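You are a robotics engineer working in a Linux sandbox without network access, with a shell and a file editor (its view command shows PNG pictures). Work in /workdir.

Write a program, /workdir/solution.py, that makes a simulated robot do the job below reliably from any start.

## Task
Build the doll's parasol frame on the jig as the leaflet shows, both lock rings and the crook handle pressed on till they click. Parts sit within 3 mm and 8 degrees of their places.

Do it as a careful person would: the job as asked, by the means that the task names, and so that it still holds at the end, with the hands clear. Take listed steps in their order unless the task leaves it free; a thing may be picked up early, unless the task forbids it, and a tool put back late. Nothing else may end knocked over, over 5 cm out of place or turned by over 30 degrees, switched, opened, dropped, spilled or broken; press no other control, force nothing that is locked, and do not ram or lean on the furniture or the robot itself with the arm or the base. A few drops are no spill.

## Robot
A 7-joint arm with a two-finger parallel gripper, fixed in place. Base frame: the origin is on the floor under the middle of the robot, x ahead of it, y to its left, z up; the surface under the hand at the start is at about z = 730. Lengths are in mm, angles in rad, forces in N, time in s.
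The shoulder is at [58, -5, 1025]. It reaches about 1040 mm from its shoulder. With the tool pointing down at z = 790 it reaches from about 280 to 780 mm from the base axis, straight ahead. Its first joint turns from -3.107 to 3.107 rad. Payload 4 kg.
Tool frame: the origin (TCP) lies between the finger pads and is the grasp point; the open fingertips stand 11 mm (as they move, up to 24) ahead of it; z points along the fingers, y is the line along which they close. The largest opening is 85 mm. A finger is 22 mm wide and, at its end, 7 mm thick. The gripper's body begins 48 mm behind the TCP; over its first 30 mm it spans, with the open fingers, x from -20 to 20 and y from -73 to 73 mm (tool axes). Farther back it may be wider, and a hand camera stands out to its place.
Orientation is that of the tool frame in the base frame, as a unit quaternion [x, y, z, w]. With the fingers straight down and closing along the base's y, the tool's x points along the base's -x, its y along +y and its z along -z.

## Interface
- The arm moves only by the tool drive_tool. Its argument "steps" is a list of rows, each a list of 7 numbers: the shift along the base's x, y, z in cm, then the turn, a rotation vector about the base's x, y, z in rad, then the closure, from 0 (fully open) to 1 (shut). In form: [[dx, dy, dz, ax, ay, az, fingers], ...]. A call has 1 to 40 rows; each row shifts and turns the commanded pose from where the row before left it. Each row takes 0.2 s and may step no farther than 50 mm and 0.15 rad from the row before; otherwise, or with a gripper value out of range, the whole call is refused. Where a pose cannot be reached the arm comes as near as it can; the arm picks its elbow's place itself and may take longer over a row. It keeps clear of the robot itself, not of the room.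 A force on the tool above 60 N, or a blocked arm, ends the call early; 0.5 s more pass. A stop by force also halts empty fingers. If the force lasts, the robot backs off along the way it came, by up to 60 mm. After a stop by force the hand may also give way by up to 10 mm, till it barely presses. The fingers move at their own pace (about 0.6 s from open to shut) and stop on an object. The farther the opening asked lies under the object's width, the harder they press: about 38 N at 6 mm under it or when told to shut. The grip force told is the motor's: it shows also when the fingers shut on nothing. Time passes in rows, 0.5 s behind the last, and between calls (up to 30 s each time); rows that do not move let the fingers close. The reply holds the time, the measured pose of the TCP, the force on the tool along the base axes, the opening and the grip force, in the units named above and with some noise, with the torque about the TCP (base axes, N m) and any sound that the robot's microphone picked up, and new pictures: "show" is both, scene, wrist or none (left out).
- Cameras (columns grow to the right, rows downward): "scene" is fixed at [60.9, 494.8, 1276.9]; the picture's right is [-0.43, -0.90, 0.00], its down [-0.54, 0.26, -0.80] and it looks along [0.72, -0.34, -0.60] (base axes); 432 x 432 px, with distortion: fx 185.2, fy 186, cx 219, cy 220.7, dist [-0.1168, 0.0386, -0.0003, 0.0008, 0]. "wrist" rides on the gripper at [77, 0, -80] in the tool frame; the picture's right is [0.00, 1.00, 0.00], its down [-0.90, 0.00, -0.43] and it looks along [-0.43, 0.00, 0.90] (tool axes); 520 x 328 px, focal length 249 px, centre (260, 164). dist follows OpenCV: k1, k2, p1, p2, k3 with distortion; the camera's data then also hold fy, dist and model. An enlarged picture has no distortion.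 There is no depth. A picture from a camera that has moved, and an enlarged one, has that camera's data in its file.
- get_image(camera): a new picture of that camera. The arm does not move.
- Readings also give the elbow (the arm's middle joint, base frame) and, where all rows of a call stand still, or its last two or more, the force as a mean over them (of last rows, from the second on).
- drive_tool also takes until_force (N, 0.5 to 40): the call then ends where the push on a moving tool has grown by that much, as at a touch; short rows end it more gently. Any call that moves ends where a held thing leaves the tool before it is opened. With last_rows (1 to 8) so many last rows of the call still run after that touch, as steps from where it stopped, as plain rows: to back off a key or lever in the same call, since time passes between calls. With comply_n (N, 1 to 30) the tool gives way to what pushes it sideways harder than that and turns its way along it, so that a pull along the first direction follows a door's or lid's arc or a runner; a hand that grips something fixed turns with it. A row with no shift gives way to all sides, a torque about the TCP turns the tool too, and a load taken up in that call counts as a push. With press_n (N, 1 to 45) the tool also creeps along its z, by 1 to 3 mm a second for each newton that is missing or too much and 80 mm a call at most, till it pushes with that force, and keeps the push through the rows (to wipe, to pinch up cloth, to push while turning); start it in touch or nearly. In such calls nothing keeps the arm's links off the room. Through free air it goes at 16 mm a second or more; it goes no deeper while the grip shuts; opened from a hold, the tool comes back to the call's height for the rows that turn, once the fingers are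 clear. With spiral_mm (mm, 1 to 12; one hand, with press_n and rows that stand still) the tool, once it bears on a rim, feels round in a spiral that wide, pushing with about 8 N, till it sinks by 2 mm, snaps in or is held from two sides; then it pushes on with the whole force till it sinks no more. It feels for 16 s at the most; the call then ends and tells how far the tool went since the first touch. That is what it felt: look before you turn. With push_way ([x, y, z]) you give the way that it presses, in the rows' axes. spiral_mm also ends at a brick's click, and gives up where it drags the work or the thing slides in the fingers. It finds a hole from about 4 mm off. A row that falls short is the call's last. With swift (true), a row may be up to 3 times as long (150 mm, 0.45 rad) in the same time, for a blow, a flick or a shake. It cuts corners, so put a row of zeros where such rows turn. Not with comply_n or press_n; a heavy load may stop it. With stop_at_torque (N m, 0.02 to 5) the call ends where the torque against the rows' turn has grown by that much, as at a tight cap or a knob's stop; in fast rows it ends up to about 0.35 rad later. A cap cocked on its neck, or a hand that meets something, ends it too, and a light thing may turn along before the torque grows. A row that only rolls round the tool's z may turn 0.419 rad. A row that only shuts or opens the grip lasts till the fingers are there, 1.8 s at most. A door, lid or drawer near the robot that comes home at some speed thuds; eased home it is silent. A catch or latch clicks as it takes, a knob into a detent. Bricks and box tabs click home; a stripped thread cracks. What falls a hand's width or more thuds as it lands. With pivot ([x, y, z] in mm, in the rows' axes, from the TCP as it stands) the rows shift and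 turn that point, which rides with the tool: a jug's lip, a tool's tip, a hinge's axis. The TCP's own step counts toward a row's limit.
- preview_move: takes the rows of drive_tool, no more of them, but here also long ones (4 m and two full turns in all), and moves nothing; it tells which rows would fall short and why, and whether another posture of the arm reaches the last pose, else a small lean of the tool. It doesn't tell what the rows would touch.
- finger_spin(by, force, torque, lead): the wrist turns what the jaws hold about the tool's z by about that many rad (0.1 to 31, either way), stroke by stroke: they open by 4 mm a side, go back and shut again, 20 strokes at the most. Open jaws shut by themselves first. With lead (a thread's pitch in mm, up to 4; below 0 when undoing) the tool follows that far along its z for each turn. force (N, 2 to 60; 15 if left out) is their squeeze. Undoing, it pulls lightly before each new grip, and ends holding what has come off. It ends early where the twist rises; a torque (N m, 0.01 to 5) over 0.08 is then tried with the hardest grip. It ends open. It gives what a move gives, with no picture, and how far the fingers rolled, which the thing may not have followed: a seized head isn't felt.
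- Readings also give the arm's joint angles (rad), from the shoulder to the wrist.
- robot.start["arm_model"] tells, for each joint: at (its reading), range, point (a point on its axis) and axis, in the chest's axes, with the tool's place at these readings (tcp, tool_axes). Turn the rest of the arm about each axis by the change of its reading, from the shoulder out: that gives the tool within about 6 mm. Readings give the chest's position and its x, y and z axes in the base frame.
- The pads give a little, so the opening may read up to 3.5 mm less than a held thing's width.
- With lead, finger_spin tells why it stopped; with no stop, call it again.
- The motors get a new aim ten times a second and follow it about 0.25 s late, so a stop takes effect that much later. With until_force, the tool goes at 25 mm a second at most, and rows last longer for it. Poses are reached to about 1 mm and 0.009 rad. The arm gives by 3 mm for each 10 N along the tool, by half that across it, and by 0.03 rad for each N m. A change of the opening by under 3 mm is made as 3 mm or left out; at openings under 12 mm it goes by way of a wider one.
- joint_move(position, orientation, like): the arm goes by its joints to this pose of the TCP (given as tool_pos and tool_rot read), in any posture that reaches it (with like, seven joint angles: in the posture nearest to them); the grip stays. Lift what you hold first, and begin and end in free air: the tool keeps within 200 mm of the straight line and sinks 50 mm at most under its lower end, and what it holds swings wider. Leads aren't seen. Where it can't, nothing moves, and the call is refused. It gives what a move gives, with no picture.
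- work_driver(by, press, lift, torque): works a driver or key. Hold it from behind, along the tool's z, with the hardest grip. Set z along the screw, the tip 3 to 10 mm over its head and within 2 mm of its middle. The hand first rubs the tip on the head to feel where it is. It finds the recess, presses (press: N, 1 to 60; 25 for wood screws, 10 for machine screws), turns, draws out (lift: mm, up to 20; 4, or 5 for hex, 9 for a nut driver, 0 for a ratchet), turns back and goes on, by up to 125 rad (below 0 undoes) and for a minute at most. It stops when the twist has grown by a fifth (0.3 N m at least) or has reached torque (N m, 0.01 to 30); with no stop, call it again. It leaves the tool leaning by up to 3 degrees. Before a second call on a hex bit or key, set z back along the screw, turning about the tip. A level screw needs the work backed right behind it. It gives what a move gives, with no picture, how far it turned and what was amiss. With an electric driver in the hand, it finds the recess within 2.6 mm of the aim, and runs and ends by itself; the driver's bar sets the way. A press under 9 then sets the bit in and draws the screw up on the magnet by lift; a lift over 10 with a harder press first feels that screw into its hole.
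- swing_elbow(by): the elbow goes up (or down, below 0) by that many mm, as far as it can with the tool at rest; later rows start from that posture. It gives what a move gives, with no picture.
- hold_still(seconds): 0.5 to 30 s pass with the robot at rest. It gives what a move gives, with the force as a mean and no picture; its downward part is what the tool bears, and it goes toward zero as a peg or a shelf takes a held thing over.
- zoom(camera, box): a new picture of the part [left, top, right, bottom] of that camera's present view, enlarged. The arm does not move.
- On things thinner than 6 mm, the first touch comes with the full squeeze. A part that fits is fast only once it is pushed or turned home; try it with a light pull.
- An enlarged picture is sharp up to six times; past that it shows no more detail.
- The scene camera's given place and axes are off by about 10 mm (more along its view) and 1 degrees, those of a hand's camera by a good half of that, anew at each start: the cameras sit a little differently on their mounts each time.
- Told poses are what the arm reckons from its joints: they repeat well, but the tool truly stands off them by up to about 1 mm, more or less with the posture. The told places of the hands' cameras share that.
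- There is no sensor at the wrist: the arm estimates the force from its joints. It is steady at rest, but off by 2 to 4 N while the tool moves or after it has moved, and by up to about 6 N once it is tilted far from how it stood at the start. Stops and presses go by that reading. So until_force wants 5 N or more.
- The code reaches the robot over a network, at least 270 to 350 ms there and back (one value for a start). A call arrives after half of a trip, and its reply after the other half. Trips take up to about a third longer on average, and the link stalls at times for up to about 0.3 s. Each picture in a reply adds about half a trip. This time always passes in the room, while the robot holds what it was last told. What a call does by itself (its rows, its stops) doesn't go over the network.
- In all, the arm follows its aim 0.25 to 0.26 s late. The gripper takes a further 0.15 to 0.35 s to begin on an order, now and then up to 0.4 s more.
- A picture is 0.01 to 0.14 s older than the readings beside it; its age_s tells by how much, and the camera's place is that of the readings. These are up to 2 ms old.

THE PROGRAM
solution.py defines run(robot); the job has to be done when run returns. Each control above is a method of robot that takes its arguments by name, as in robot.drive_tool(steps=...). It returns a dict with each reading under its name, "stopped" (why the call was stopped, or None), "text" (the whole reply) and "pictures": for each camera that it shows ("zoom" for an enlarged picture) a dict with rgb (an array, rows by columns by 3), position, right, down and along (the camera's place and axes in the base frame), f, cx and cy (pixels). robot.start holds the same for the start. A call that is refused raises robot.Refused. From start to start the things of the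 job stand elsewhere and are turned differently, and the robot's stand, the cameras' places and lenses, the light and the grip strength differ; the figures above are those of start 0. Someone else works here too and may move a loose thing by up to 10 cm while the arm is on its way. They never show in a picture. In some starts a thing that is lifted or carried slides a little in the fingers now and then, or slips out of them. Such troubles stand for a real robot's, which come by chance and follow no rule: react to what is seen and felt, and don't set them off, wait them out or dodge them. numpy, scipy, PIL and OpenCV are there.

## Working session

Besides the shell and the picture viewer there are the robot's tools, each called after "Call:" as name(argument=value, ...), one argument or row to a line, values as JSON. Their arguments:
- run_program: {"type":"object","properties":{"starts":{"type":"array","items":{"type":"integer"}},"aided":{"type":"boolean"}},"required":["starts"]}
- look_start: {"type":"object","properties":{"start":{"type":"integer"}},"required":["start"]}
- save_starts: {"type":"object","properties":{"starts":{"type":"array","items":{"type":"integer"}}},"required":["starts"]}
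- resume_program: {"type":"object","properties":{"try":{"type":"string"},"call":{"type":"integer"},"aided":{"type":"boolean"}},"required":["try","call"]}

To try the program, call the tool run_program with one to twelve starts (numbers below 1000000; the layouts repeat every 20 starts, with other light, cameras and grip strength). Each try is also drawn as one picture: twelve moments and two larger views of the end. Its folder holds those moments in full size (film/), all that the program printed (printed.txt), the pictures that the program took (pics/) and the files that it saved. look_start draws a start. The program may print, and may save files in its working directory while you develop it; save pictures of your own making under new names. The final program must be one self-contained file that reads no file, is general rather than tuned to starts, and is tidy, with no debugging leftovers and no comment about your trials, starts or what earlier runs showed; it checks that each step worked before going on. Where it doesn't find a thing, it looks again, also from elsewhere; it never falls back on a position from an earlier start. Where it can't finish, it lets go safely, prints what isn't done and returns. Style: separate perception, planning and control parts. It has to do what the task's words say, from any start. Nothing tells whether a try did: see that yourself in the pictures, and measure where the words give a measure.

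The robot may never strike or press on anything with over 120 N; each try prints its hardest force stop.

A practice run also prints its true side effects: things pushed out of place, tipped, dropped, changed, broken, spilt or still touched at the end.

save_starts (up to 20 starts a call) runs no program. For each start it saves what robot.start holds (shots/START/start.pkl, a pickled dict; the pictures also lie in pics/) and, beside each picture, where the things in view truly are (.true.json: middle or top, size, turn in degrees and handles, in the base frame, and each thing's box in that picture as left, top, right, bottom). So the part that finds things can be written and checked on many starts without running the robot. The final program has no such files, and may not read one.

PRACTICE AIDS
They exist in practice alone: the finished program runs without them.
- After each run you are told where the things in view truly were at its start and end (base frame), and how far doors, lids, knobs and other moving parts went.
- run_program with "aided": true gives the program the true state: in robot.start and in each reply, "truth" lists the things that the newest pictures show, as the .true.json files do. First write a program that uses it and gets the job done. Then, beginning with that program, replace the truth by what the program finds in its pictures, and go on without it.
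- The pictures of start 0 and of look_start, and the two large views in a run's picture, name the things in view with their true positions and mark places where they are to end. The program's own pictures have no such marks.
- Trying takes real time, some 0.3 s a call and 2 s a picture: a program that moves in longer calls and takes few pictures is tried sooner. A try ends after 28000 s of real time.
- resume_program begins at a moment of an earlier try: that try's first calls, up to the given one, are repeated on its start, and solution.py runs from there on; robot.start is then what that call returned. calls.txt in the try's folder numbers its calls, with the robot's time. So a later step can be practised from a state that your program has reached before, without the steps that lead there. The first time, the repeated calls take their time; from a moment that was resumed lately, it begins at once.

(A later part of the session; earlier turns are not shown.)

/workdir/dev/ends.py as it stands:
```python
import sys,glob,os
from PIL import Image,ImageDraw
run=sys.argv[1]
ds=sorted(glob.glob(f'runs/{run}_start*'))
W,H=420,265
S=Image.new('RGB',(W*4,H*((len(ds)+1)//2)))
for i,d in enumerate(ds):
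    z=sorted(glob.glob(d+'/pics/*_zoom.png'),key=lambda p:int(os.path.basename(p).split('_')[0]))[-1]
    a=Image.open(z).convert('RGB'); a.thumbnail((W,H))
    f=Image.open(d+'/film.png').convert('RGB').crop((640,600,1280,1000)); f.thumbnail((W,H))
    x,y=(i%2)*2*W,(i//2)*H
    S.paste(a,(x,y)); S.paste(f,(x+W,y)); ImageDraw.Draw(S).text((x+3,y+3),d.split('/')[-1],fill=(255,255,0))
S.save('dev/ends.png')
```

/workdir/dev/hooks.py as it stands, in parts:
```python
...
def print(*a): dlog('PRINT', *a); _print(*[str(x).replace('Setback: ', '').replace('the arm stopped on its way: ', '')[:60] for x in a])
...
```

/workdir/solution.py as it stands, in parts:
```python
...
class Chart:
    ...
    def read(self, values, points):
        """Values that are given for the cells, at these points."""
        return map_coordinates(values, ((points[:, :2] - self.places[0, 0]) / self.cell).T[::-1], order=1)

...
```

View /workdir/dev/ends.png

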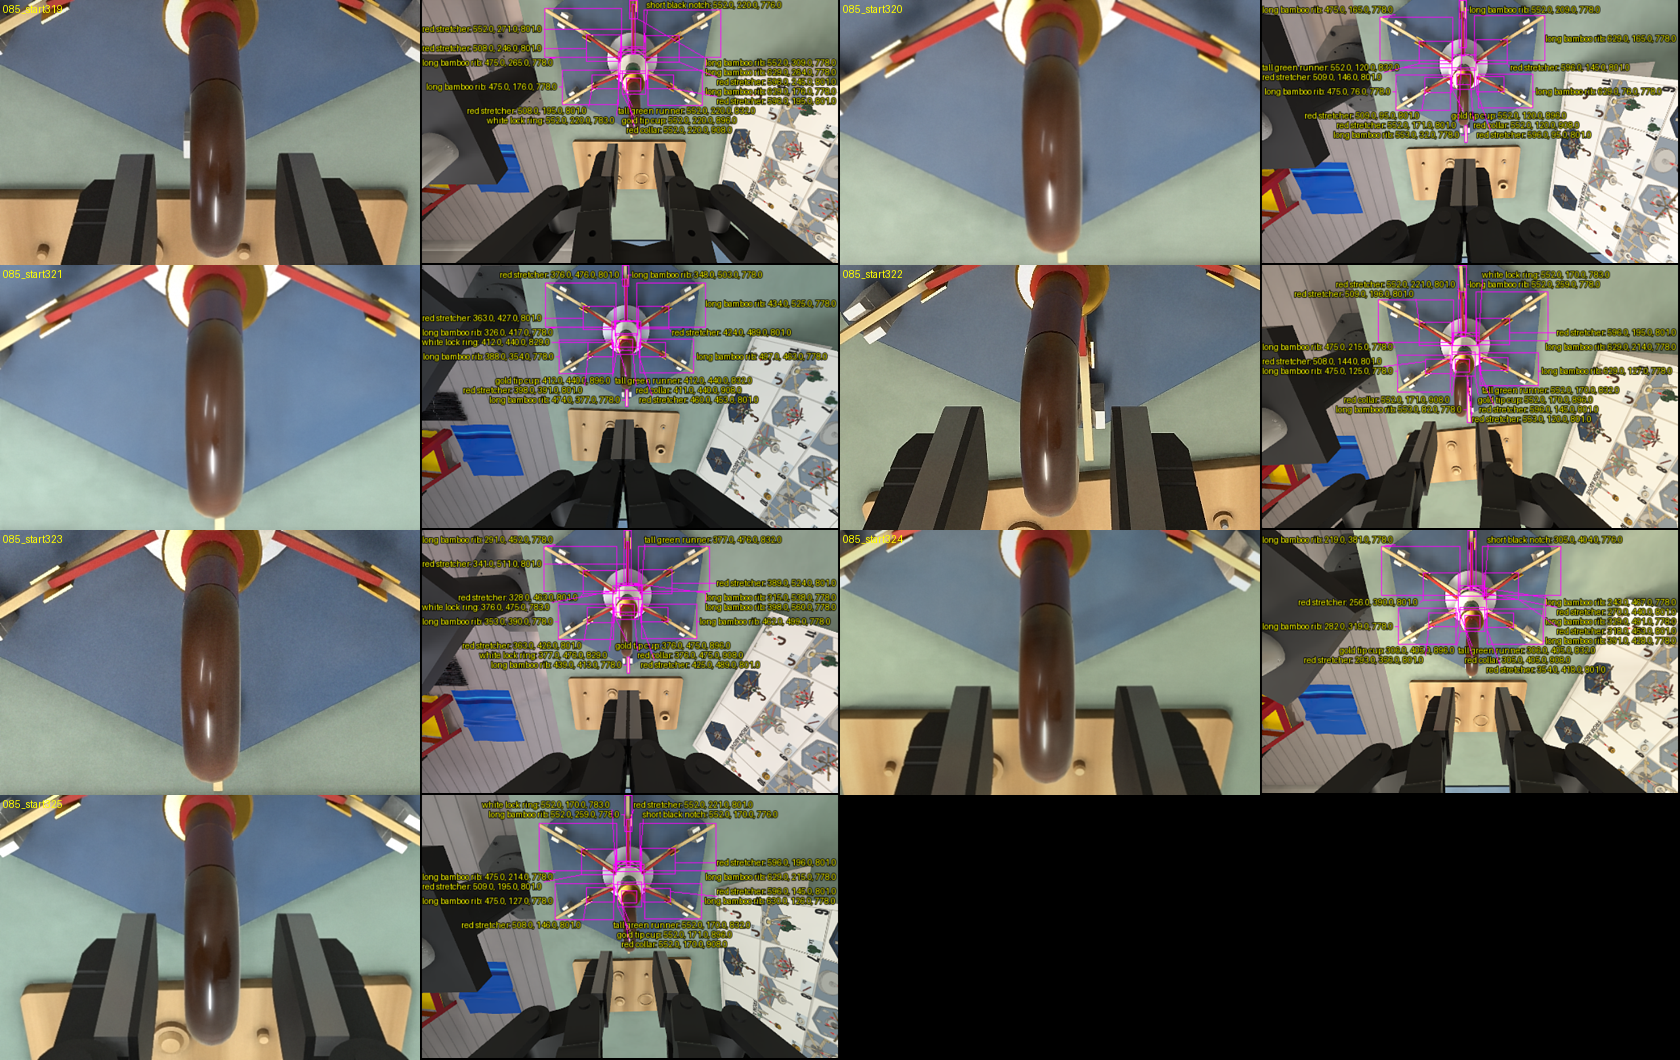

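Call:
run_program(
  starts=[326,327,328,329,330,331],
)

```text
start 326: the program ran to its end; ended at 891 s after 384 calls; force stops 0; side effects: none; picture: runs/086_start326/film.png
truly, at the start (base frame, mm): short black notch middle [767.0, -220.0, 748.0], turned 69.0 degrees; yellow stop sleeve middle [632.0, -123.0, 753.0], turned -90.0 degrees; tall green runner middle [429.0, -195.0, 758.0], turned -100.0 degrees; gold tip cup middle [483.0, -307.0, 736.0], turned -116.0 degrees; red collar middle [702.0, -123.0, 751.0], turned -90.0 degrees; long bamboo rib middle [661.0, 525.0, 760.0], turned -12.0 degrees; red stretcher middle [525.0, 554.0, 755.0], turned -12.0 degrees; long bamboo rib middle [654.0, 492.0, 760.0], turned -12.0 degrees; red stretcher middle [518.0, 520.0, 755.0], turned -12.0 degrees; long bamboo rib middle [647.0, 459.0, 760.0], turned -12.0 degrees; red stretcher middle [511.0, 487.0, 755.0], turned -12.0 degrees; long bamboo rib middle [640.0, 425.0, 760.0], turned -12.0 degrees; red stretcher middle [504.0, 454.0, 755.0], turned -12.0 degrees; long bamboo rib middle [633.0, 392.0, 760.0], turned -12.0 degrees; red stretcher middle [497.0, 420.0, 755.0], turned -12.0 degrees; long bamboo rib middle [626.0, 359.0, 760.0], turned -12.0 degrees
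truly, at the end (base frame, mm): short black notch middle [602.0, 120.0, 776.0], turned 90.0 degrees; tall green runner middle [602.0, 120.0, 832.0], turned -30.0 degrees; gold tip cup middle [602.0, 120.0, 896.0], turned -16.0 degrees; red collar middle [602.0, 121.0, 908.0], turned -75.0 degrees; long bamboo rib middle [525.0, 75.0, 778.0], turned -150.0 degrees; red stretcher middle [559.0, 94.0, 801.0], turned -150.0 degrees; long bamboo rib middle [525.0, 165.0, 778.0], turned 150.0 degrees; red stretcher middle [558.0, 146.0, 801.0], turned 150.0 degrees; long bamboo rib middle [602.0, 208.0, 778.0], turned 90.0 degrees; red stretcher middle [602.0, 171.0, 801.0], turned 90.0 degrees; long bamboo rib middle [680.0, 165.0, 778.0], turned 30.0 degrees; red stretcher middle [646.0, 145.0, 801.0], turned 30.0 degrees; long bamboo rib middle [679.0, 76.0, 778.0], turned -30.0 degrees; red stretcher middle [646.0, 95.0, 801.0], turned -30.0 degrees; long bamboo rib middle [602.0, 31.0, 778.0], turned -90.0 degrees; red stretcher middle [602.0, 70.0, 801.0], turned -90.0 degrees
The frame is built.

start 327: the program ran to its end; ended at 890 s after 367 calls; force stops 0; side effects: none; picture: runs/086_start327/film.png
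truly, at the start (base frame, mm): short black notch middle [515.0, 98.0, 750.0], turned 95.0 degrees; yellow stop sleeve middle [597.0, 275.0, 753.0], turned -37.0 degrees; tall green runner middle [575.0, 47.0, 759.0], turned 136.0 degrees; gold tip cup middle [725.0, 215.0, 743.0], turned -117.0 degrees; red collar middle [639.0, 331.0, 751.0], turned -37.0 degrees; long bamboo rib middle [164.0, 744.0, 760.0], turned 45.0 degrees; red stretcher middle [67.0, 645.0, 755.0], turned 45.0 degrees; long bamboo rib middle [188.0, 720.0, 760.0], turned 45.0 degrees; red stretcher middle [91.0, 621.0, 755.0], turned 45.0 degrees; long bamboo rib middle [213.0, 696.0, 760.0], turned 45.0 degrees; red stretcher middle [115.0, 598.0, 755.0], turned 45.0 degrees; long bamboo rib middle [237.0, 673.0, 760.0], turned 45.0 degrees; red stretcher middle [140.0, 574.0, 755.0], turned 45.0 degrees; long bamboo rib middle [261.0, 649.0, 760.0], turned 45.0 degrees; red stretcher middle [164.0, 550.0, 755.0], turned 45.0 degrees; long bamboo rib middle [285.0, 625.0, 760.0], turned 45.0 degrees
truly, at the end (base frame, mm): short black notch middle [412.0, 440.0, 776.0], turned -165.0 degrees; tall green runner middle [412.0, 440.0, 832.0], turned -165.0 degrees; gold tip cup middle [412.0, 440.0, 896.0], turned -108.0 degrees; red collar middle [412.0, 440.0, 908.0], turned -31.0 degrees; long bamboo rib middle [389.0, 354.0, 778.0], turned -105.0 degrees; red stretcher middle [400.0, 391.0, 801.0], turned -105.0 degrees; long bamboo rib middle [325.0, 416.0, 778.0], turned -165.0 degrees; red stretcher middle [363.0, 427.0, 801.0], turned -164.0 degrees; long bamboo rib middle [349.0, 503.0, 778.0], turned 135.0 degrees; red stretcher middle [376.0, 475.0, 801.0], turned 135.0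 degrees; long bamboo rib middle [435.0, 527.0, 778.0], turned 75.0 degrees; red stretcher middle [425.0, 488.0, 801.0], turned 75.0 degrees; long bamboo rib middle [498.0, 463.0, 778.0], turned 15.0 degrees; red stretcher middle [460.0, 453.0, 801.0], turned 15.0 degrees; long bamboo rib middle [475.0, 377.0, 778.0], turned -45.0 degrees; white lock ring middle [412.0, 440.0, 783.0], turned -29.0 degrees
The frame is built.

start 328: the program ran to its end; ended at 873 s after 388 calls; force stops 0; side effects: none; picture: runs/086_start328/film.png
truly, at the start (base frame, mm): short black notch middle [391.0, -94.0, 749.0], turned 14.0 degrees; yellow stop sleeve middle [589.0, -75.0, 753.0], turned -89.0 degrees; tall green runner middle [395.0, -172.0, 759.0], turned -174.0 degrees; gold tip cup middle [467.0, -249.0, 736.0], turned -139.0 degrees; red collar middle [659.0, -74.0, 751.0], turned -89.0 degrees; long bamboo rib middle [585.0, 566.0, 760.0], turned 4.0 degrees; red stretcher middle [447.0, 558.0, 755.0], turned 4.0 degrees; long bamboo rib middle [587.0, 533.0, 760.0], turned 4.0 degrees; red stretcher middle [449.0, 524.0, 755.0], turned 4.0 degrees; long bamboo rib middle [589.0, 499.0, 760.0], turned 4.0 degrees; red stretcher middle [451.0, 490.0, 755.0], turned 4.0 degrees; long bamboo rib middle [592.0, 465.0, 760.0], turned 4.0 degrees; red stretcher middle [453.0, 456.0, 755.0], turned 4.0 degrees; long bamboo rib middle [594.0, 431.0, 760.0], turned 4.0 degrees; red stretcher middle [455.0, 422.0, 755.0], turned 4.0 degrees; long bamboo rib middle [596.0, 397.0, 760.0], turned 4.0 degrees
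truly, at the end (base frame, mm): tall green runner middle [552.0, 170.0, 832.0], turned 94.0 degrees; gold tip cup middle [552.0, 171.0, 896.0], turned -97.0 degrees; red collar middle [552.0, 171.0, 908.0], turned -60.0 degrees; long bamboo rib middle [476.0, 126.0, 778.0], turned -151.0 degrees; red stretcher middle [509.0, 144.0, 801.0], turned -150.0 degrees; long bamboo rib middle [475.0, 215.0, 778.0], turned 150.0 degrees; red stretcher middle [508.0, 195.0, 801.0], turned 148.0 degrees; long bamboo rib middle [552.0, 259.0, 778.0], turned 90.0 degrees; red stretcher middle [551.0, 221.0, 801.0], turned 89.0 degrees; long bamboo rib middle [629.0, 214.0, 778.0], turned 30.0 degrees; red stretcher middle [595.0, 196.0, 801.0], turned 29.0 degrees; long bamboo rib middle [629.0, 126.0, 778.0], turned -30.0 degrees; red stretcher middle [597.0, 146.0, 801.0], turned -31.0 degrees; long bamboo rib middle [552.0, 81.0, 778.0], turned -90.0 degrees; white lock ring middle [552.0, 170.0, 783.0], turned -74.0 degrees; white lock ring middle [552.0, 170.0, 829.0], turned -74.0 degrees
The frame is built.

start 329: the program ran to its end; ended at 982 s after 426 calls; force stops 0; side effects: none; picture: runs/086_start329/film.png
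truly, at the start (base frame, mm): short black notch middle [442.0, -73.0, 754.0], turned -90.0 degrees; yellow stop sleeve middle [582.0, -73.0, 753.0], turned -90.0 degrees; tall green runner middle [442.0, -236.0, 752.0], turned 33.0 degrees; gold tip cup middle [373.0, -148.0, 736.0], turned 105.0 degrees; long bamboo rib middle [598.0, 589.0, 760.0], turned 3.0 degrees; red stretcher middle [460.0, 583.0, 755.0], turned 3.0 degrees; long bamboo rib middle [600.0, 555.0, 760.0], turned 3.0 degrees; long bamboo rib middle [601.0, 521.0, 760.0], turned 3.0 degrees; red stretcher middle [463.0, 515.0, 755.0], turned 3.0 degrees; long bamboo rib middle [603.0, 487.0, 760.0], turned 3.0 degrees; red stretcher middle [464.0, 481.0, 755.0], turned 3.0 degrees; long bamboo rib middle [604.0, 453.0, 760.0], turned 3.0 degrees; red stretcher middle [466.0, 447.0, 755.0], turned 3.0 degrees; long bamboo rib middle [606.0, 419.0, 760.0], turned 3.0 degrees; red stretcher middle [467.0, 413.0, 755.0], turned 3.0 degrees; white lock ring middle [512.0, -73.0, 752.0], turned -90.0 degrees
truly, at the end (base frame, mm): short black notch middle [552.0, 170.0, 776.0], turned -30.0 degrees; tall green runner middle [552.0, 170.0, 832.0], turned 90.0 degrees; gold tip cup middle [552.0, 170.0, 896.0], turned 120.0 degrees; red collar middle [552.0, 170.0, 908.0], turned -75.0 degrees; long bamboo rib middle [475.0, 125.0, 778.0], turned -150.0 degrees; red stretcher middle [508.0, 145.0, 801.0], turned -149.0 degrees; long bamboo rib middle [476.0, 214.0, 778.0], turned 150.0 degrees; red stretcher middle [509.0, 196.0, 801.0], turned 151.0 degrees; long bamboo rib middle [552.0, 257.0, 778.0], turned 90.0 degrees; red stretcher middle [553.0, 221.0, 801.0], turned 90.0 degrees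; long bamboo rib middle [629.0, 214.0, 778.0], turned 30.0 degrees; red stretcher middle [596.0, 195.0, 801.0], turned 30.0 degrees; long bamboo rib middle [629.0, 125.0, 778.0], turned -30.0 degrees; red stretcher middle [596.0, 145.0, 801.0], turned -31.0 degrees; long bamboo rib middle [553.0, 82.0, 778.0], turned -90.0 degrees; white lock ring middle [552.0, 170.0, 783.0], turned -60.0 degrees
Setback: the arm stopped on its way: stopped in row 5: the held thing left the tool; the commanded pose is now the measured one
Setback: the arm stopped on its way: stopped in row 6: the held thing left the tool; the commanded pose is now the measured one
The frame is built.

start 330: the program ran to its end; ended at 1179 s after 498 calls; force stops 0; side effects: none; picture: runs/086_start330/film.png
truly, at the start (base frame, mm): short black notch middle [442.0, -73.0, 754.0], turned -90.0 degrees; yellow stop sleeve middle [582.0, -73.0, 753.0], turned -90.0 degrees; tall green runner middle [533.0, -241.0, 752.0], turned -85.0 degrees; gold tip cup middle [730.0, -117.0, 736.0], turned 156.0 degrees; red collar middle [652.0, -73.0, 751.0], turned -90.0 degrees; long bamboo rib middle [601.0, 573.0, 760.0], turned -7.0 degrees; red stretcher middle [464.0, 589.0, 755.0], turned -7.0 degrees; long bamboo rib middle [598.0, 539.0, 760.0], turned -7.0 degrees; red stretcher middle [460.0, 555.0, 755.0], turned -7.0 degrees; long bamboo rib middle [594.0, 506.0, 760.0], turned -7.0 degrees; red stretcher middle [456.0, 521.0, 755.0], turned -7.0 degrees; long bamboo rib middle [590.0, 472.0, 760.0], turned -7.0 degrees; red stretcher middle [452.0, 488.0, 755.0], turned -7.0 degrees; long bamboo rib middle [586.0, 438.0, 760.0], turned -7.0 degrees; red stretcher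 middle [448.0, 454.0, 755.0], turned -7.0 degrees; long bamboo rib middle [582.0, 404.0, 760.0], turned -7.0 degrees
truly, at the end (base frame, mm): tall green runner middle [553.0, 170.0, 832.0], turned -29.0 degrees; gold tip cup middle [552.0, 170.0, 896.0], turned -139.0 degrees; red collar middle [552.0, 170.0, 908.0], turned -45.0 degrees; long bamboo rib middle [474.0, 126.0, 778.0], turned -150.0 degrees; red stretcher middle [509.0, 145.0, 801.0], turned -150.0 degrees; long bamboo rib middle [477.0, 215.0, 778.0], turned 150.0 degrees; red stretcher middle [508.0, 195.0, 801.0], turned 149.0 degrees; long bamboo rib middle [553.0, 258.0, 778.0], turned 90.0 degrees; red stretcher middle [552.0, 221.0, 801.0], turned 89.0 degrees; long bamboo rib middle [629.0, 215.0, 778.0], turned 30.0 degrees; red stretcher middle [596.0, 196.0, 801.0], turned 29.0 degrees; long bamboo rib middle [629.0, 126.0, 778.0], turned -30.0 degrees; red stretcher middle [596.0, 145.0, 801.0], turned -29.0 degrees; long bamboo rib middle [552.0, 81.0, 778.0], turned -90.0 degrees; white lock ring middle [552.0, 170.0, 783.0], turned -76.0 degrees; white lock ring middle [553.0, 170.0, 829.0], turned -63.0 degrees
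Setback: the notch slipped out of the fingers
Setback: the arm stopped on its way: stopped in row 6: the held thing left the tool; the commanded pose is now the measured one
Setback: the arm stopped on its way: stopped in row 6: the held thing left the tool; the commanded pose is now the measured one
Setback: the arm stopped on its way: stopped in row 4: the held thing left the tool; the commanded pose is now the measured one
The frame is built.

start 331: the program ran to its end; ended at 1043 s after 453 calls; force stops 0; side effects: none; picture: runs/086_start331/film.png
truly, at the start (base frame, mm): short black notch middle [454.0, 74.0, 742.0], turned -135.0 degrees; yellow stop sleeve middle [499.0, 325.0, 753.0], turned -45.0 degrees; tall green runner middle [575.0, 176.0, 752.0], turned -115.0 degrees; gold tip cup middle [598.0, 247.0, 748.0], turned -150.0 degrees; red collar middle [548.0, 374.0, 751.0], turned -45.0 degrees; long bamboo rib middle [74.0, 822.0, 760.0], turned 37.0 degrees; red stretcher middle [-37.0, 739.0, 755.0], turned 37.0 degrees; long bamboo rib middle [94.0, 795.0, 760.0], turned 37.0 degrees; red stretcher middle [-17.0, 712.0, 755.0], turned 37.0 degrees; long bamboo rib middle [114.0, 768.0, 760.0], turned 37.0 degrees; red stretcher middle [3.0, 684.0, 755.0], turned 37.0 degrees; long bamboo rib middle [135.0, 740.0, 760.0], turned 37.0 degrees; red stretcher middle [24.0, 657.0, 755.0], turned 37.0 degrees; long bamboo rib middle [155.0, 713.0, 760.0], turned 37.0 degrees; red stretcher middle [44.0, 630.0, 755.0], turned 37.0 degrees; long bamboo rib middle [175.0, 686.0, 760.0], turned 37.0 degrees
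truly, at the end (base frame, mm): short black notch middle [306.0, 475.0, 776.0], turned -106.0 degrees; tall green runner middle [306.0, 475.0, 832.0], turned -105.0 degrees; gold tip cup middle [306.0, 475.0, 896.0], turned -98.0 degrees; red collar middle [306.0, 476.0, 908.0], turned 20.0 degrees; long bamboo rib middle [283.0, 390.0, 778.0], turned -105.0 degrees; red stretcher middle [292.0, 425.0, 801.0], turned -105.0 degrees; long bamboo rib middle [220.0, 453.0, 778.0], turned -165.0 degrees; red stretcher middle [257.0, 463.0, 801.0], turned -165.0 degrees; long bamboo rib middle [243.0, 539.0, 778.0], turned 135.0 degrees; red stretcher middle [270.0, 511.0, 801.0], turned 135.0 degrees; long bamboo rib middle [329.0, 561.0, 778.0], turned 75.0 degrees; red stretcher middle [319.0, 524.0, 801.0], turned 75.0 degrees; long bamboo rib middle [391.0, 498.0, 778.0], turned 15.0 degrees; red stretcher middle [354.0, 488.0, 801.0], turned 15.0 degrees; long bamboo rib middle [368.0, 413.0, 778.0], turned -45.0 degrees; red stretcher middle [341.0, 439.0, 801.0], turned -45.0 degrees
Setback: the arm stopped on its way: stopped in row 6: the held thing left the tool; the commanded pose is now the measured one
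The frame is built.
```

```bash
cd /workdir && python3 dev/ends.py 086; sed -n 2664,2917p solution.py; tail -4 runs/085_start322/calls.txt
```

```text
class Step:
    """A part's place on the jig: how high above it the part is lined up, at which heights its way down gets tight,
    how far above it the part may stop and yet be got there, whether it must be pressed home till it clicks,
    and along how many ribs it may point."""
    kind: Kind
    place: np.ndarray
    height: float
    tight: tuple = ()
    leeway: float = SEATED
    clicks: bool = False
    directions: int = 1


def on_stick(kind, z, tight, gap_above=7.0, **manner):
    return Step(kind, shift(z=z), STICK_TOP + gap_above - z, tuple(level - z for level in tight), **manner)


def spokes(kind, z, slope):
    place = shift(PIN_RADIUS, 0, z) @ turn_y(slope)
    return [Step(kind, turn_z(k * SIXTH) @ place, 22.0, (7,), NEARLY_SEATED) for k in range(6)]


LEAFLET_STEPS = [
    on_stick(NOTCH, 34, (200, 170)),
    *spokes(RIB, 44.5, 0.3 * DEG),
    on_stick(RING, 48.5, (58,), leeway=NEARLY_SEATED, clicks=True),
    on_stick(SLEEVE, 58, (200, 170)),
    on_stick(RUNNER, 80, (200, 170)),
    *spokes(STRETCHER, 90.5, 28 * DEG),
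    on_stick(RING, 94.5, (124,), leeway=NEARLY_SEATED, clicks=True),
    on_stick(CUP, 160, (190,)),
    on_stick(COLLAR, 173, (200,), gap_above=14),
    on_stick(CROOK, 184, (200,), gap_above=20, leeway=10, clicks=True, directions=6),
]


class Builder(Handler):
    """Works through the leaflet's steps."""

    @property
    def left(self):
        return [step for step in LEAFLET_STEPS if step not in self.done]

    def loose(self, kind):
        """The parts of a kind that are still to be placed; first those that have strayed, as they may be in the way."""
        parts = [part for part in self.parts if part.kind is kind and part not in self.done.values()]
        return sorted(parts, key=lambda part: (not part.stray, norm(part.middle[:2] - SHOULDER[:2])))

    def goals(self, step):
        """The poses in which a part fills the step's place, that of the leaflet first.
        A rod's pin follows its hub's slot."""
        goal = self.jig.pose @ step.place
        if isinstance(step.kind, Rod):
            hub = next(part for part in self.done.values() if part.kind is (NOTCH if step.kind is RIB else RUNNER))
            aside = PIN_RADIUS * wrap(yaw_of(hub.pose) - yaw_of(goal), SIXTH)
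            goal = goal @ shift(y=aside) @ turn_z(-aside / (118 if step.kind is RIB else 84))
        return [goal @ turn_z(k * SIXTH) @ twin for k in range(step.directions) for twin in step.kind.twins]

    def fetch(self, step):
        """Takes a part for the step with a grip that lets it be put in its place, by way of other grips if need be."""
        for _ in range(5):
            parts = self.loose(step.kind)
            if not parts:
                raise Setback(f"no {step.kind.name} is to be seen")
            for part, play in itertools.product(parts, (12, 6)):
                pickup = Pickup(part, self.things(part), self.arm.joints, self.failures, play)
                way = pickup.way_to(self.goals(step), step.height, lambda grip: grip.settled is None)
                if way:
                    return self.take(part, way)
                if self.rest_anew(pickup, self.resting_places(part)):
                    break
            else:
                self.drag(parts[0])
        raise Setback(f"no good grip on the {step.kind.name} was found")

    def put(self, step):
        """Lines the held part up over its place and seats it there."""
        part, tracked = self.held, False
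        marks = circle(140, 40, 6) if isinstance(step.kind, Rod) else circle(6, STICK_TOP - 12, 4)
        for dither in self.dithers:
            goals = self.goals(step)
            way = self.way_down(goals[:len(part.kind.twins)], step.height) or self.way_down(goals, step.height)
            if way is None:
                break
            self.travel(way.path)
            jig = self.sight([apply(self.jig.pose, marks)])
            offset = jig.pose @ inverse(self.jig.pose)
            tool = offset @ way.pose @ shift(*dither) @ inverse(part.pose)
            off, askew = gap(tool, way.path[1])
            if tracked or (jig.score > FIXTURE_SCORE and gap(jig.pose, self.jig.pose)[0] < 1.7):
                if off > 4 or askew > 3 * DEG:
                    continue
                if self.seat(step, tool, way.pose):
                    return self.check_place(step, part, offset)
                self.arm.move(raised(self.arm.aim, (tool - self.arm.aim)[2, 3] + step.height), 10)
            if not tracked:
                self.track_jig()
                tracked = True
        self.set_down()
        raise Setback(f"the {part.kind.name} wouldn't go into its place")

    def seat(self, step, tool, pose):
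        """Lowers the held part into its place, presses it if it is to click and the grip is firm, and lets it go.
        Tells whether it got there. If it hasn't clicked, it is left there to be pushed home with the fingertips."""
        arm, part = self.arm, self.held
        above = self.lower(tool, step.tight)
        if above > min(step.leeway, NEARLY_SEATED) and not isinstance(step.kind, Rod):
            tool = shift(*(arm.pose - tool)[:2, 3]) @ tool  # A chamfer may have led it aside: go on from there.
            above = self.lower(tool, step.tight)
        pressing = step.clicks and self.grip.firm and above < NEARLY_SEATED
        home = self.press(tool) if pressing else not step.clicks
        if above > (RING_CATCH if step.kind is RING and not home else step.leeway):
            return False
        self.release(arm.aim if pressing else raised(tool, max(above - 0.5, 0)), pose)
        if home:
            self.done[step], arm.clicked = part, False
        self.withdraw()
        if pressing and "pop" in arm.heard:
            raise self.lose(part, "has come off again")
        return True

    def press(self, tool):
        """Pushes down, harder each time, until there has been a click.
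        As the fingers may slide, they ease off where they end."""
        arm = self.arm
        for force in (27, 34, 40):
            depths = np.arange((tool - arm.aim)[2, 3] + 1, force / ARM_STIFFNESS + 3, 1.5)
            arm.drive([raised(tool, -depth) for depth in depths], until_force=force)
            eased = raised(arm.pose, PAD_GIVE * max(arm.reply["force"][2], 0))
            arm.drive(along([arm.aim, eased], 5)[1:] + [eased])
            if arm.clicked:
                return True
            self.check_hold()
        return False

    def check_place(self, step, part, offset):
        there, pose = self.shows([self.arm.picture(apply(part.pose, part.shape.corners))], part, offset @ part.pose)
        if not (there or (step.clicks and step in self.done) or self.recheck(part)):
            raise Setback(f"the {part.kind.name} didn't stay in its place")
        if there and part.kind.turns > 1:
            part.pose = part.pose @ turn_z(wrap(yaw_of(pose) - yaw_of(part.pose)))

    def finish_in_place(self, step):
        """Sees whether parts have got to their places already; pushes one home that is there but hasn't clicked."""
        for part in self.loose(step.kind):
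            if step.clicks:
                goal = min(self.goals(step), key=lambda goal: gap(goal, part.pose)[1])
                above = (part.pose - goal)[2, 3]
                if above < 12 and apart(part.kind, part.pose, raised(goal, above)) < 3:
                    return self.push_home(step, part, goal)
            else:
                for other in self.left:
                    if other.kind is part.kind and apart(part.kind, part.pose, self.goals(other)[0]) < 3:
                        self.done[other] = part

    def push_home(self, step, part, goal):
        """Presses a part home with the fingertips.
        A lock ring looks the same either way up, but catches only one way."""
        way = way_to_push(part.kind, goal, Obstacles(self.things(part)), self.arm.joints)
        if way is None:
            return
        self.arrive(way, way.grip.width)
        self.lower(way.path[1])
        if self.press(way.path[1]):
            self.done[step], part.pose, self.arm.clicked = part, goal, False
        self.withdraw()
        self.check_place(step, part, np.eye(4))
        if step.kind is RING and step not in self.done:
            self.turn_over(part)
            raise Setback("the lock ring went home without a click")

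    def inspect(self):
        """Makes sure that the rods which a lock ring is about to hold are all in their places."""
        step = self.left[0]
        self.review(self.track_jig())
        if self.left[0] is not step:
            raise Setback(f"a {self.left[0].kind.name} is out of its place")

    def advance(self):
        """Does the first step that isn't done."""
        if not self.left:
            return
        step = self.left[0]
        if not self.held and step.kind is RING:
            self.inspect()
        if not self.held:
            self.finish_in_place(step)
        if step not in self.done:
            if not self.held:
                self.fetch(step)
            self.put(step)

    def look_in_place(self):
        """Sees whether a missing part has fallen into the place that it was meant for."""
        for step in self.left[:1]:
            if step.kind in self.missing():
                self.admit(self.examine(Part(step.kind.shape, self.goals(step)[0], kind=step.kind), True))

    def recover(self):
        """Gets clear after a setback, and finds what has gone missing."""
        arm = self.arm
        with contextlib.suppress(Setback):
            self.check_hold()
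        caught = arm.gripping and not self.held
        if caught and Obstacles(self.things()).room_on([arm.pose], hand_bodies(arm.asked_opening)[:1], 4) < 4:
            arm.set_opening(self.grip.opening)  # The fingers may have shut on the stick, or on whatever else is there.
        if arm.cramped:
            self.relax()
        elif arm.aim[2, 3] < TABLE_Z + 300:
            arm.move(raised(arm.aim, 30), 10)
        if self.parts and not self.held:
            if arm.gripping and arm.opening > arm.asked_opening + 1.5:
                self.let_go()
            if self.last_seen is not None and norm((self.last_seen - self.jig.pose[:3, 3])[:2]) < 220:
                self.track_jig()
                self.look_in_place()
            self.find_missing(self.last_seen)

    def persist(self, action):
        """Does something; after a setback, recovers and tries it again."""
        for attempt in range(ATTEMPTS):
            try:
                if attempt:
                    self.recover()
                return action()
            except Setback as setback:
                reason = setback
                print(f"Setback: {reason}")
        raise Impasse(reason)

    def build(self):
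        self.persist(self.survey)
        for _ in range(2 * len(LEAFLET_STEPS)):
            self.persist(self.advance)

    def stand_clear(self):
        """Empties the hand and takes it away from all things."""
        with contextlib.suppress(Setback):
            self.check_hold()
        with contextlib.suppress(Setback):
            if self.held:
                self.let_go()
        with contextlib.suppress(Setback):
            self.arm.move(raised(self.arm.aim, 60))


def run(robot):
    builder = Builder(Arm(robot))
    try:
        builder.build()
    except Exception as reason:
        print(f"Stopped: {reason}")
    builder.stand_clear()
    print("Not done: " + ", ".join(step.kind.name for step in builder.left) if builder.left else "The frame is built.")
376 879.2 s drive_tool
377 881.1 s drive_tool
378 881.4 s zoom
379 883.1 s drive_tool
```

View /workdir/dev/ends.png

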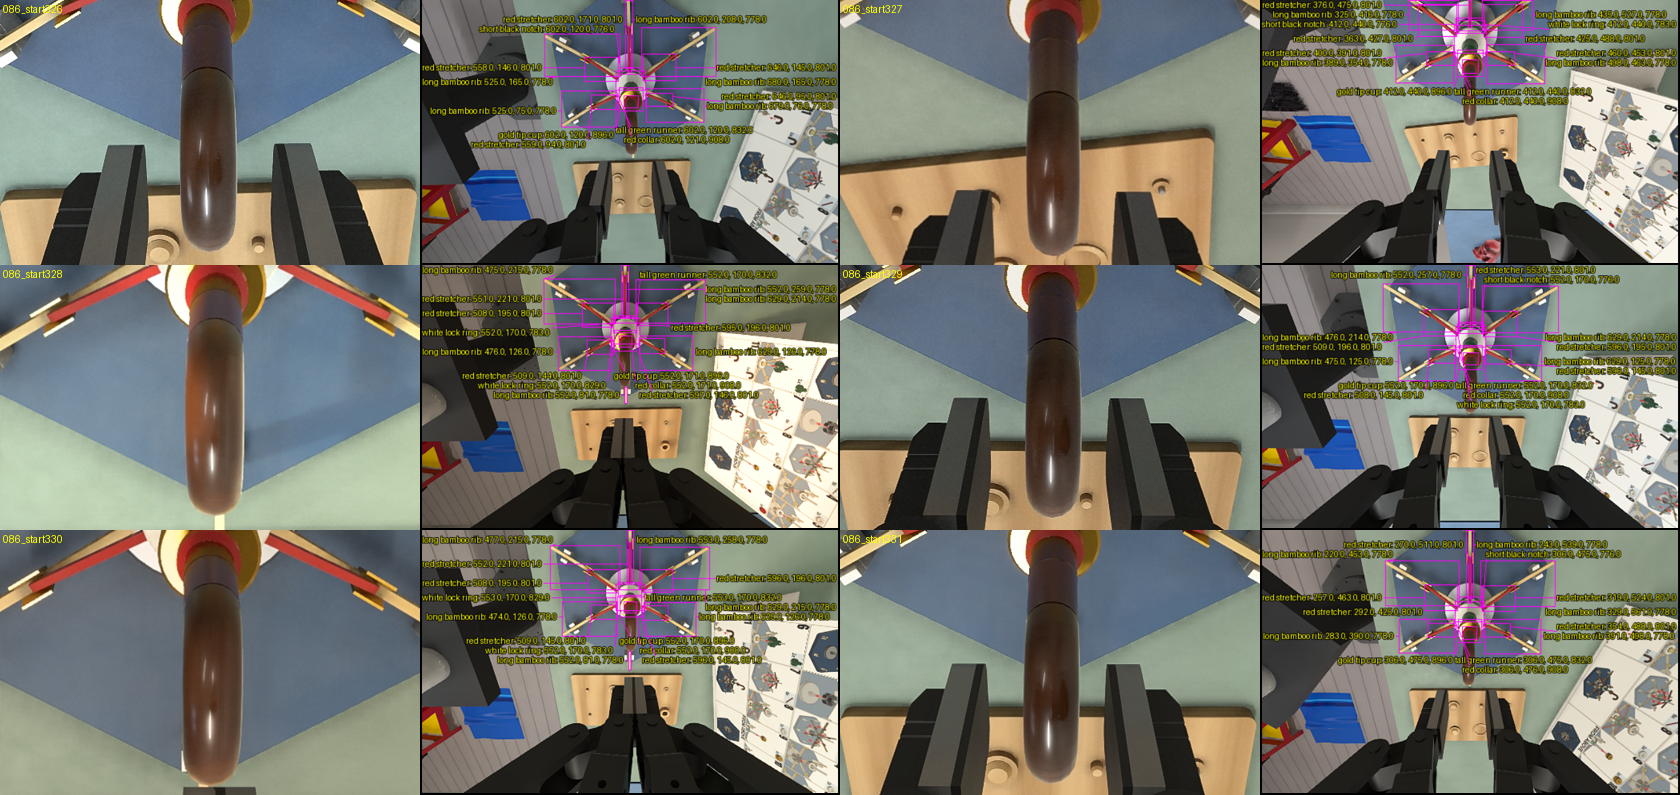

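```bash
cd /workdir && cmp solution.py dev/solution_080.py && cat > dev/probe.py <<'E'
def run(robot):
    for reply in (robot.start, robot.get_image(camera="wrist"), robot.get_image(camera="scene")):
        truth = reply.get("truth") or []
        if isinstance(truth, dict):
            truth = [t for v in truth.values() for t in (v if isinstance(v, list) else [v])]
        for t in truth:
            s = str(t)
            if any(k in s for k in ("crook", "sleeve", "jig")):
                print(s[:260])
        print("--", len(truth))
E
cp dev/probe.py solution.py
```

```text
(no output)
```

Call:
resume_program(
  try="085_start322",
  call=379,
  aided=true,
)

```text
start 322: the program ran to its end; ended at 884 s after 2 calls; force stops 0; side effects: none; picture: runs/087_start322/film.png
truly, at the start (base frame, mm): short black notch middle [369.0, -107.0, 748.0], turned 100.0 degrees; yellow stop sleeve middle [573.0, -79.0, 753.0], turned -86.0 degrees; tall green runner middle [434.0, -202.0, 764.0], turned -154.0 degrees; gold tip cup middle [737.0, -212.0, 736.0], turned 20.0 degrees; red collar middle [643.0, -74.0, 751.0], turned -86.0 degrees; long bamboo rib middle [625.0, 576.0, 760.0], turned -1.0 degrees; red stretcher middle [487.0, 577.0, 755.0], turned -1.0 degrees; long bamboo rib middle [625.0, 542.0, 760.0], turned -1.0 degrees; red stretcher middle [486.0, 543.0, 755.0], turned -1.0 degrees; long bamboo rib middle [625.0, 508.0, 760.0], turned -1.0 degrees; red stretcher middle [486.0, 509.0, 755.0], turned -1.0 degrees; long bamboo rib middle [624.0, 474.0, 760.0], turned -1.0 degrees; red stretcher middle [486.0, 475.0, 755.0], turned -1.0 degrees; long bamboo rib middle [624.0, 440.0, 760.0], turned -1.0 degrees;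 red stretcher middle [485.0, 441.0, 755.0], turned -1.0 degrees; long bamboo rib middle [624.0, 406.0, 760.0], turned -1.0 degrees
truly, at the end (base frame, mm): tall green runner middle [552.0, 170.0, 832.0], turned -150.0 degrees; gold tip cup middle [552.0, 170.0, 896.0], turned 85.0 degrees; red collar middle [552.0, 171.0, 908.0], turned -30.0 degrees; long bamboo rib middle [475.0, 125.0, 778.0], turned -150.0 degrees; red stretcher middle [508.0, 144.0, 801.0], turned -150.0 degrees; long bamboo rib middle [475.0, 215.0, 778.0], turned 150.0 degrees; red stretcher middle [509.0, 196.0, 801.0], turned 150.0 degrees; long bamboo rib middle [552.0, 259.0, 778.0], turned 90.0 degrees; red stretcher middle [552.0, 221.0, 801.0], turned 90.0 degrees; long bamboo rib middle [629.0, 214.0, 778.0], turned 30.0 degrees; red stretcher middle [596.0, 195.0, 801.0], turned 30.0 degrees; long bamboo rib middle [629.0, 127.0, 778.0], turned -30.0 degrees; red stretcher middle [596.0, 145.0, 801.0], turned -30.0 degrees; long bamboo rib middle [553.0, 82.0, 778.0], turned -90.0 degrees; white lock ring middle [552.0, 170.0, 783.0], turned -75.0 degrees; white lock ring middle [552.0, 170.0, 829.0], turned -45.0 degrees
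{'name': 'yellow stop sleeve', 'centre': [553.0, 171.0, 799.0], 'size': [17.0, 18.0, 22.0], 'yaw': -61.0, 'tilt': 0, 'foot_top_z': [788.0, 810.0]}
-- 16
-- 16
-- 16
```

```bash
cd /workdir && cp dev/solution_080.py solution.py
```

```text
(no output)
```

```bash
cd /workdir && grep -n -i "crook\|truth" dev/hooks.py | head -20; cat > dev/probe.py <<'E'
def show(reply):
    truth = reply.get("truth") or []
    hit = [t for t in truth if any(k in t["name"] for k in ("crook", "jig"))]
    print(len(truth), hit)
    return any("crook" in t["name"] for t in hit)


def run(robot):
    for box in ([225, 140, 285, 190], [230, 160, 280, 200], [200, 120, 320, 200]):
        if show(robot.zoom(camera="wrist", box=box)):
            return
    for _ in range(3):
        robot.drive_tool(steps=[[0, -3, 1, 0, 0, 0, 0.5]] * 2)
        if show(robot.get_image(camera="wrist")):
            return
E
cp dev/probe.py solution.py
```

```text
10:    def __init__(s, robot): s._r = robot; s.n = 0; s.t = 0; s.truth = None
18:            s.truth = r.get('truth')
21:                extra = [l for l in r['text'].split('\n') if l and not l.startswith(known) and not l.startswith(('truth', 'joints allow', 'mean force'))]
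96:    pickle.dump(dict(png=cv2.imencode('.png', v.rgb)[1], f=v.focal, cx=v.centre[0], cy=v.centre[1], position=cam[:3, 3], right=cam[:3, 0], down=cam[:3, 1], along=cam[:3, 2], width=self.opening, lens=(L.pose, np.median(L.told_places, 0), None), state=state, call=self.robot.n, truth=self.robot.truth, grip=B.grip and (B.grip.pose, B.grip.width, B.grip.play), asked=self.asked_opening), open('v%03d.pkl' % _npic[0], 'wb'))
```

Call:
resume_program(
  try="085_start322",
  call=379,
  aided=true,
)

```text
start 322: the program ran to its end; ended at 888 s after 7 calls; force stops 0; side effects: none; picture: runs/088_start322/film.png
truly, at the start (base frame, mm): short black notch middle [369.0, -107.0, 748.0], turned 100.0 degrees; yellow stop sleeve middle [573.0, -79.0, 753.0], turned -86.0 degrees; tall green runner middle [434.0, -202.0, 764.0], turned -154.0 degrees; gold tip cup middle [737.0, -212.0, 736.0], turned 20.0 degrees; red collar middle [643.0, -74.0, 751.0], turned -86.0 degrees; long bamboo rib middle [625.0, 576.0, 760.0], turned -1.0 degrees; red stretcher middle [487.0, 577.0, 755.0], turned -1.0 degrees; long bamboo rib middle [625.0, 542.0, 760.0], turned -1.0 degrees; red stretcher middle [486.0, 543.0, 755.0], turned -1.0 degrees; long bamboo rib middle [625.0, 508.0, 760.0], turned -1.0 degrees; red stretcher middle [486.0, 509.0, 755.0], turned -1.0 degrees; long bamboo rib middle [624.0, 474.0, 760.0], turned -1.0 degrees; red stretcher middle [486.0, 475.0, 755.0], turned -1.0 degrees; long bamboo rib middle [624.0, 440.0, 760.0], turned -1.0 degrees; red stretcher middle [485.0, 441.0, 755.0], turned -1.0 degrees; long bamboo rib middle [624.0, 406.0, 760.0], turned -1.0 degrees
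truly, at the end (base frame, mm): tall green runner middle [552.0, 170.0, 832.0], turned -150.0 degrees; gold tip cup middle [552.0, 170.0, 896.0], turned 85.0 degrees; red collar middle [552.0, 171.0, 908.0], turned -30.0 degrees; long bamboo rib middle [475.0, 125.0, 778.0], turned -150.0 degrees; red stretcher middle [508.0, 144.0, 801.0], turned -150.0 degrees; long bamboo rib middle [475.0, 215.0, 778.0], turned 150.0 degrees; long bamboo rib middle [552.0, 259.0, 778.0], turned 90.0 degrees; long bamboo rib middle [629.0, 127.0, 778.0], turned -30.0 degrees; red stretcher middle [596.0, 145.0, 801.0], turned -30.0 degrees; long bamboo rib middle [553.0, 82.0, 778.0], turned -90.0 degrees; red stretcher middle [553.0, 120.0, 801.0], turned -90.0 degrees; white lock ring middle [552.0, 170.0, 783.0], turned -75.0 degrees; white lock ring middle [552.0, 170.0, 829.0], turned -45.0 degrees; crook handle middle [551.0, 152.0, 948.0], turned -93.0 degrees; blue frame jig middle [552.0, 170.0, 830.0], turned -90.0 degrees; hub board middle [541.0, -123.0, 743.0], turned -86.0 degrees
16 []
16 []
16 []
16 []
16 [{'name': 'crook handle', 'centre': [551.0, 152.0, 948.0], 'size': [53.0, 14.0, 66.0], 'yaw': -93.0, 'tilt': 0, 'foot_top_z': [914.0, 981.0]}, {'name': 'blue frame jig', 'centre': [552.0, 170.0, 830.0], 'size': [324.0, 286.0, 200.0], 'yaw': -90.0, 'tilt': 0, 'foot_top_z': [730.0, 930.0]}]
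```

```bash
cd /workdir && cp dev/solution_080.py solution.py
```

```text
(no output)
```

```bash
cd /workdir && for d in runs/08[1-6]_start*; do cmp -s $d/solution.py solution.py || echo "DIFFERS $d"; done; python3 -m py_compile solution.py && wc -l solution.py
python3 - <<'E'
import glob,collections
n=built=tries=slips=0; other=collections.Counter()
for d in sorted(glob.glob('runs/08[1-6]_start*')):
    L=open(d+'/printed.txt').read().splitlines(); n+=1; built+=L[-1]=="The frame is built."
    s=[l for l in L if 'held thing left' in l or 'slipped' in l]; slips+=len(s); tries+=bool(s)
    for l in L[:-1]:
        if l not in s: other[(d[-3:],l[:100])]+=1
print(n,built,'slips',slips,'in',tries,other)
E
```

```text
2917 solution.py
40 40 slips 26 in 15 Counter({('303', "Setback: the notch isn't where it was"): 1, ('316', "Setback: the arm stopped on its way: stopped in row 22: the arm was blocked (arm near the robot's bo"): 1})
```

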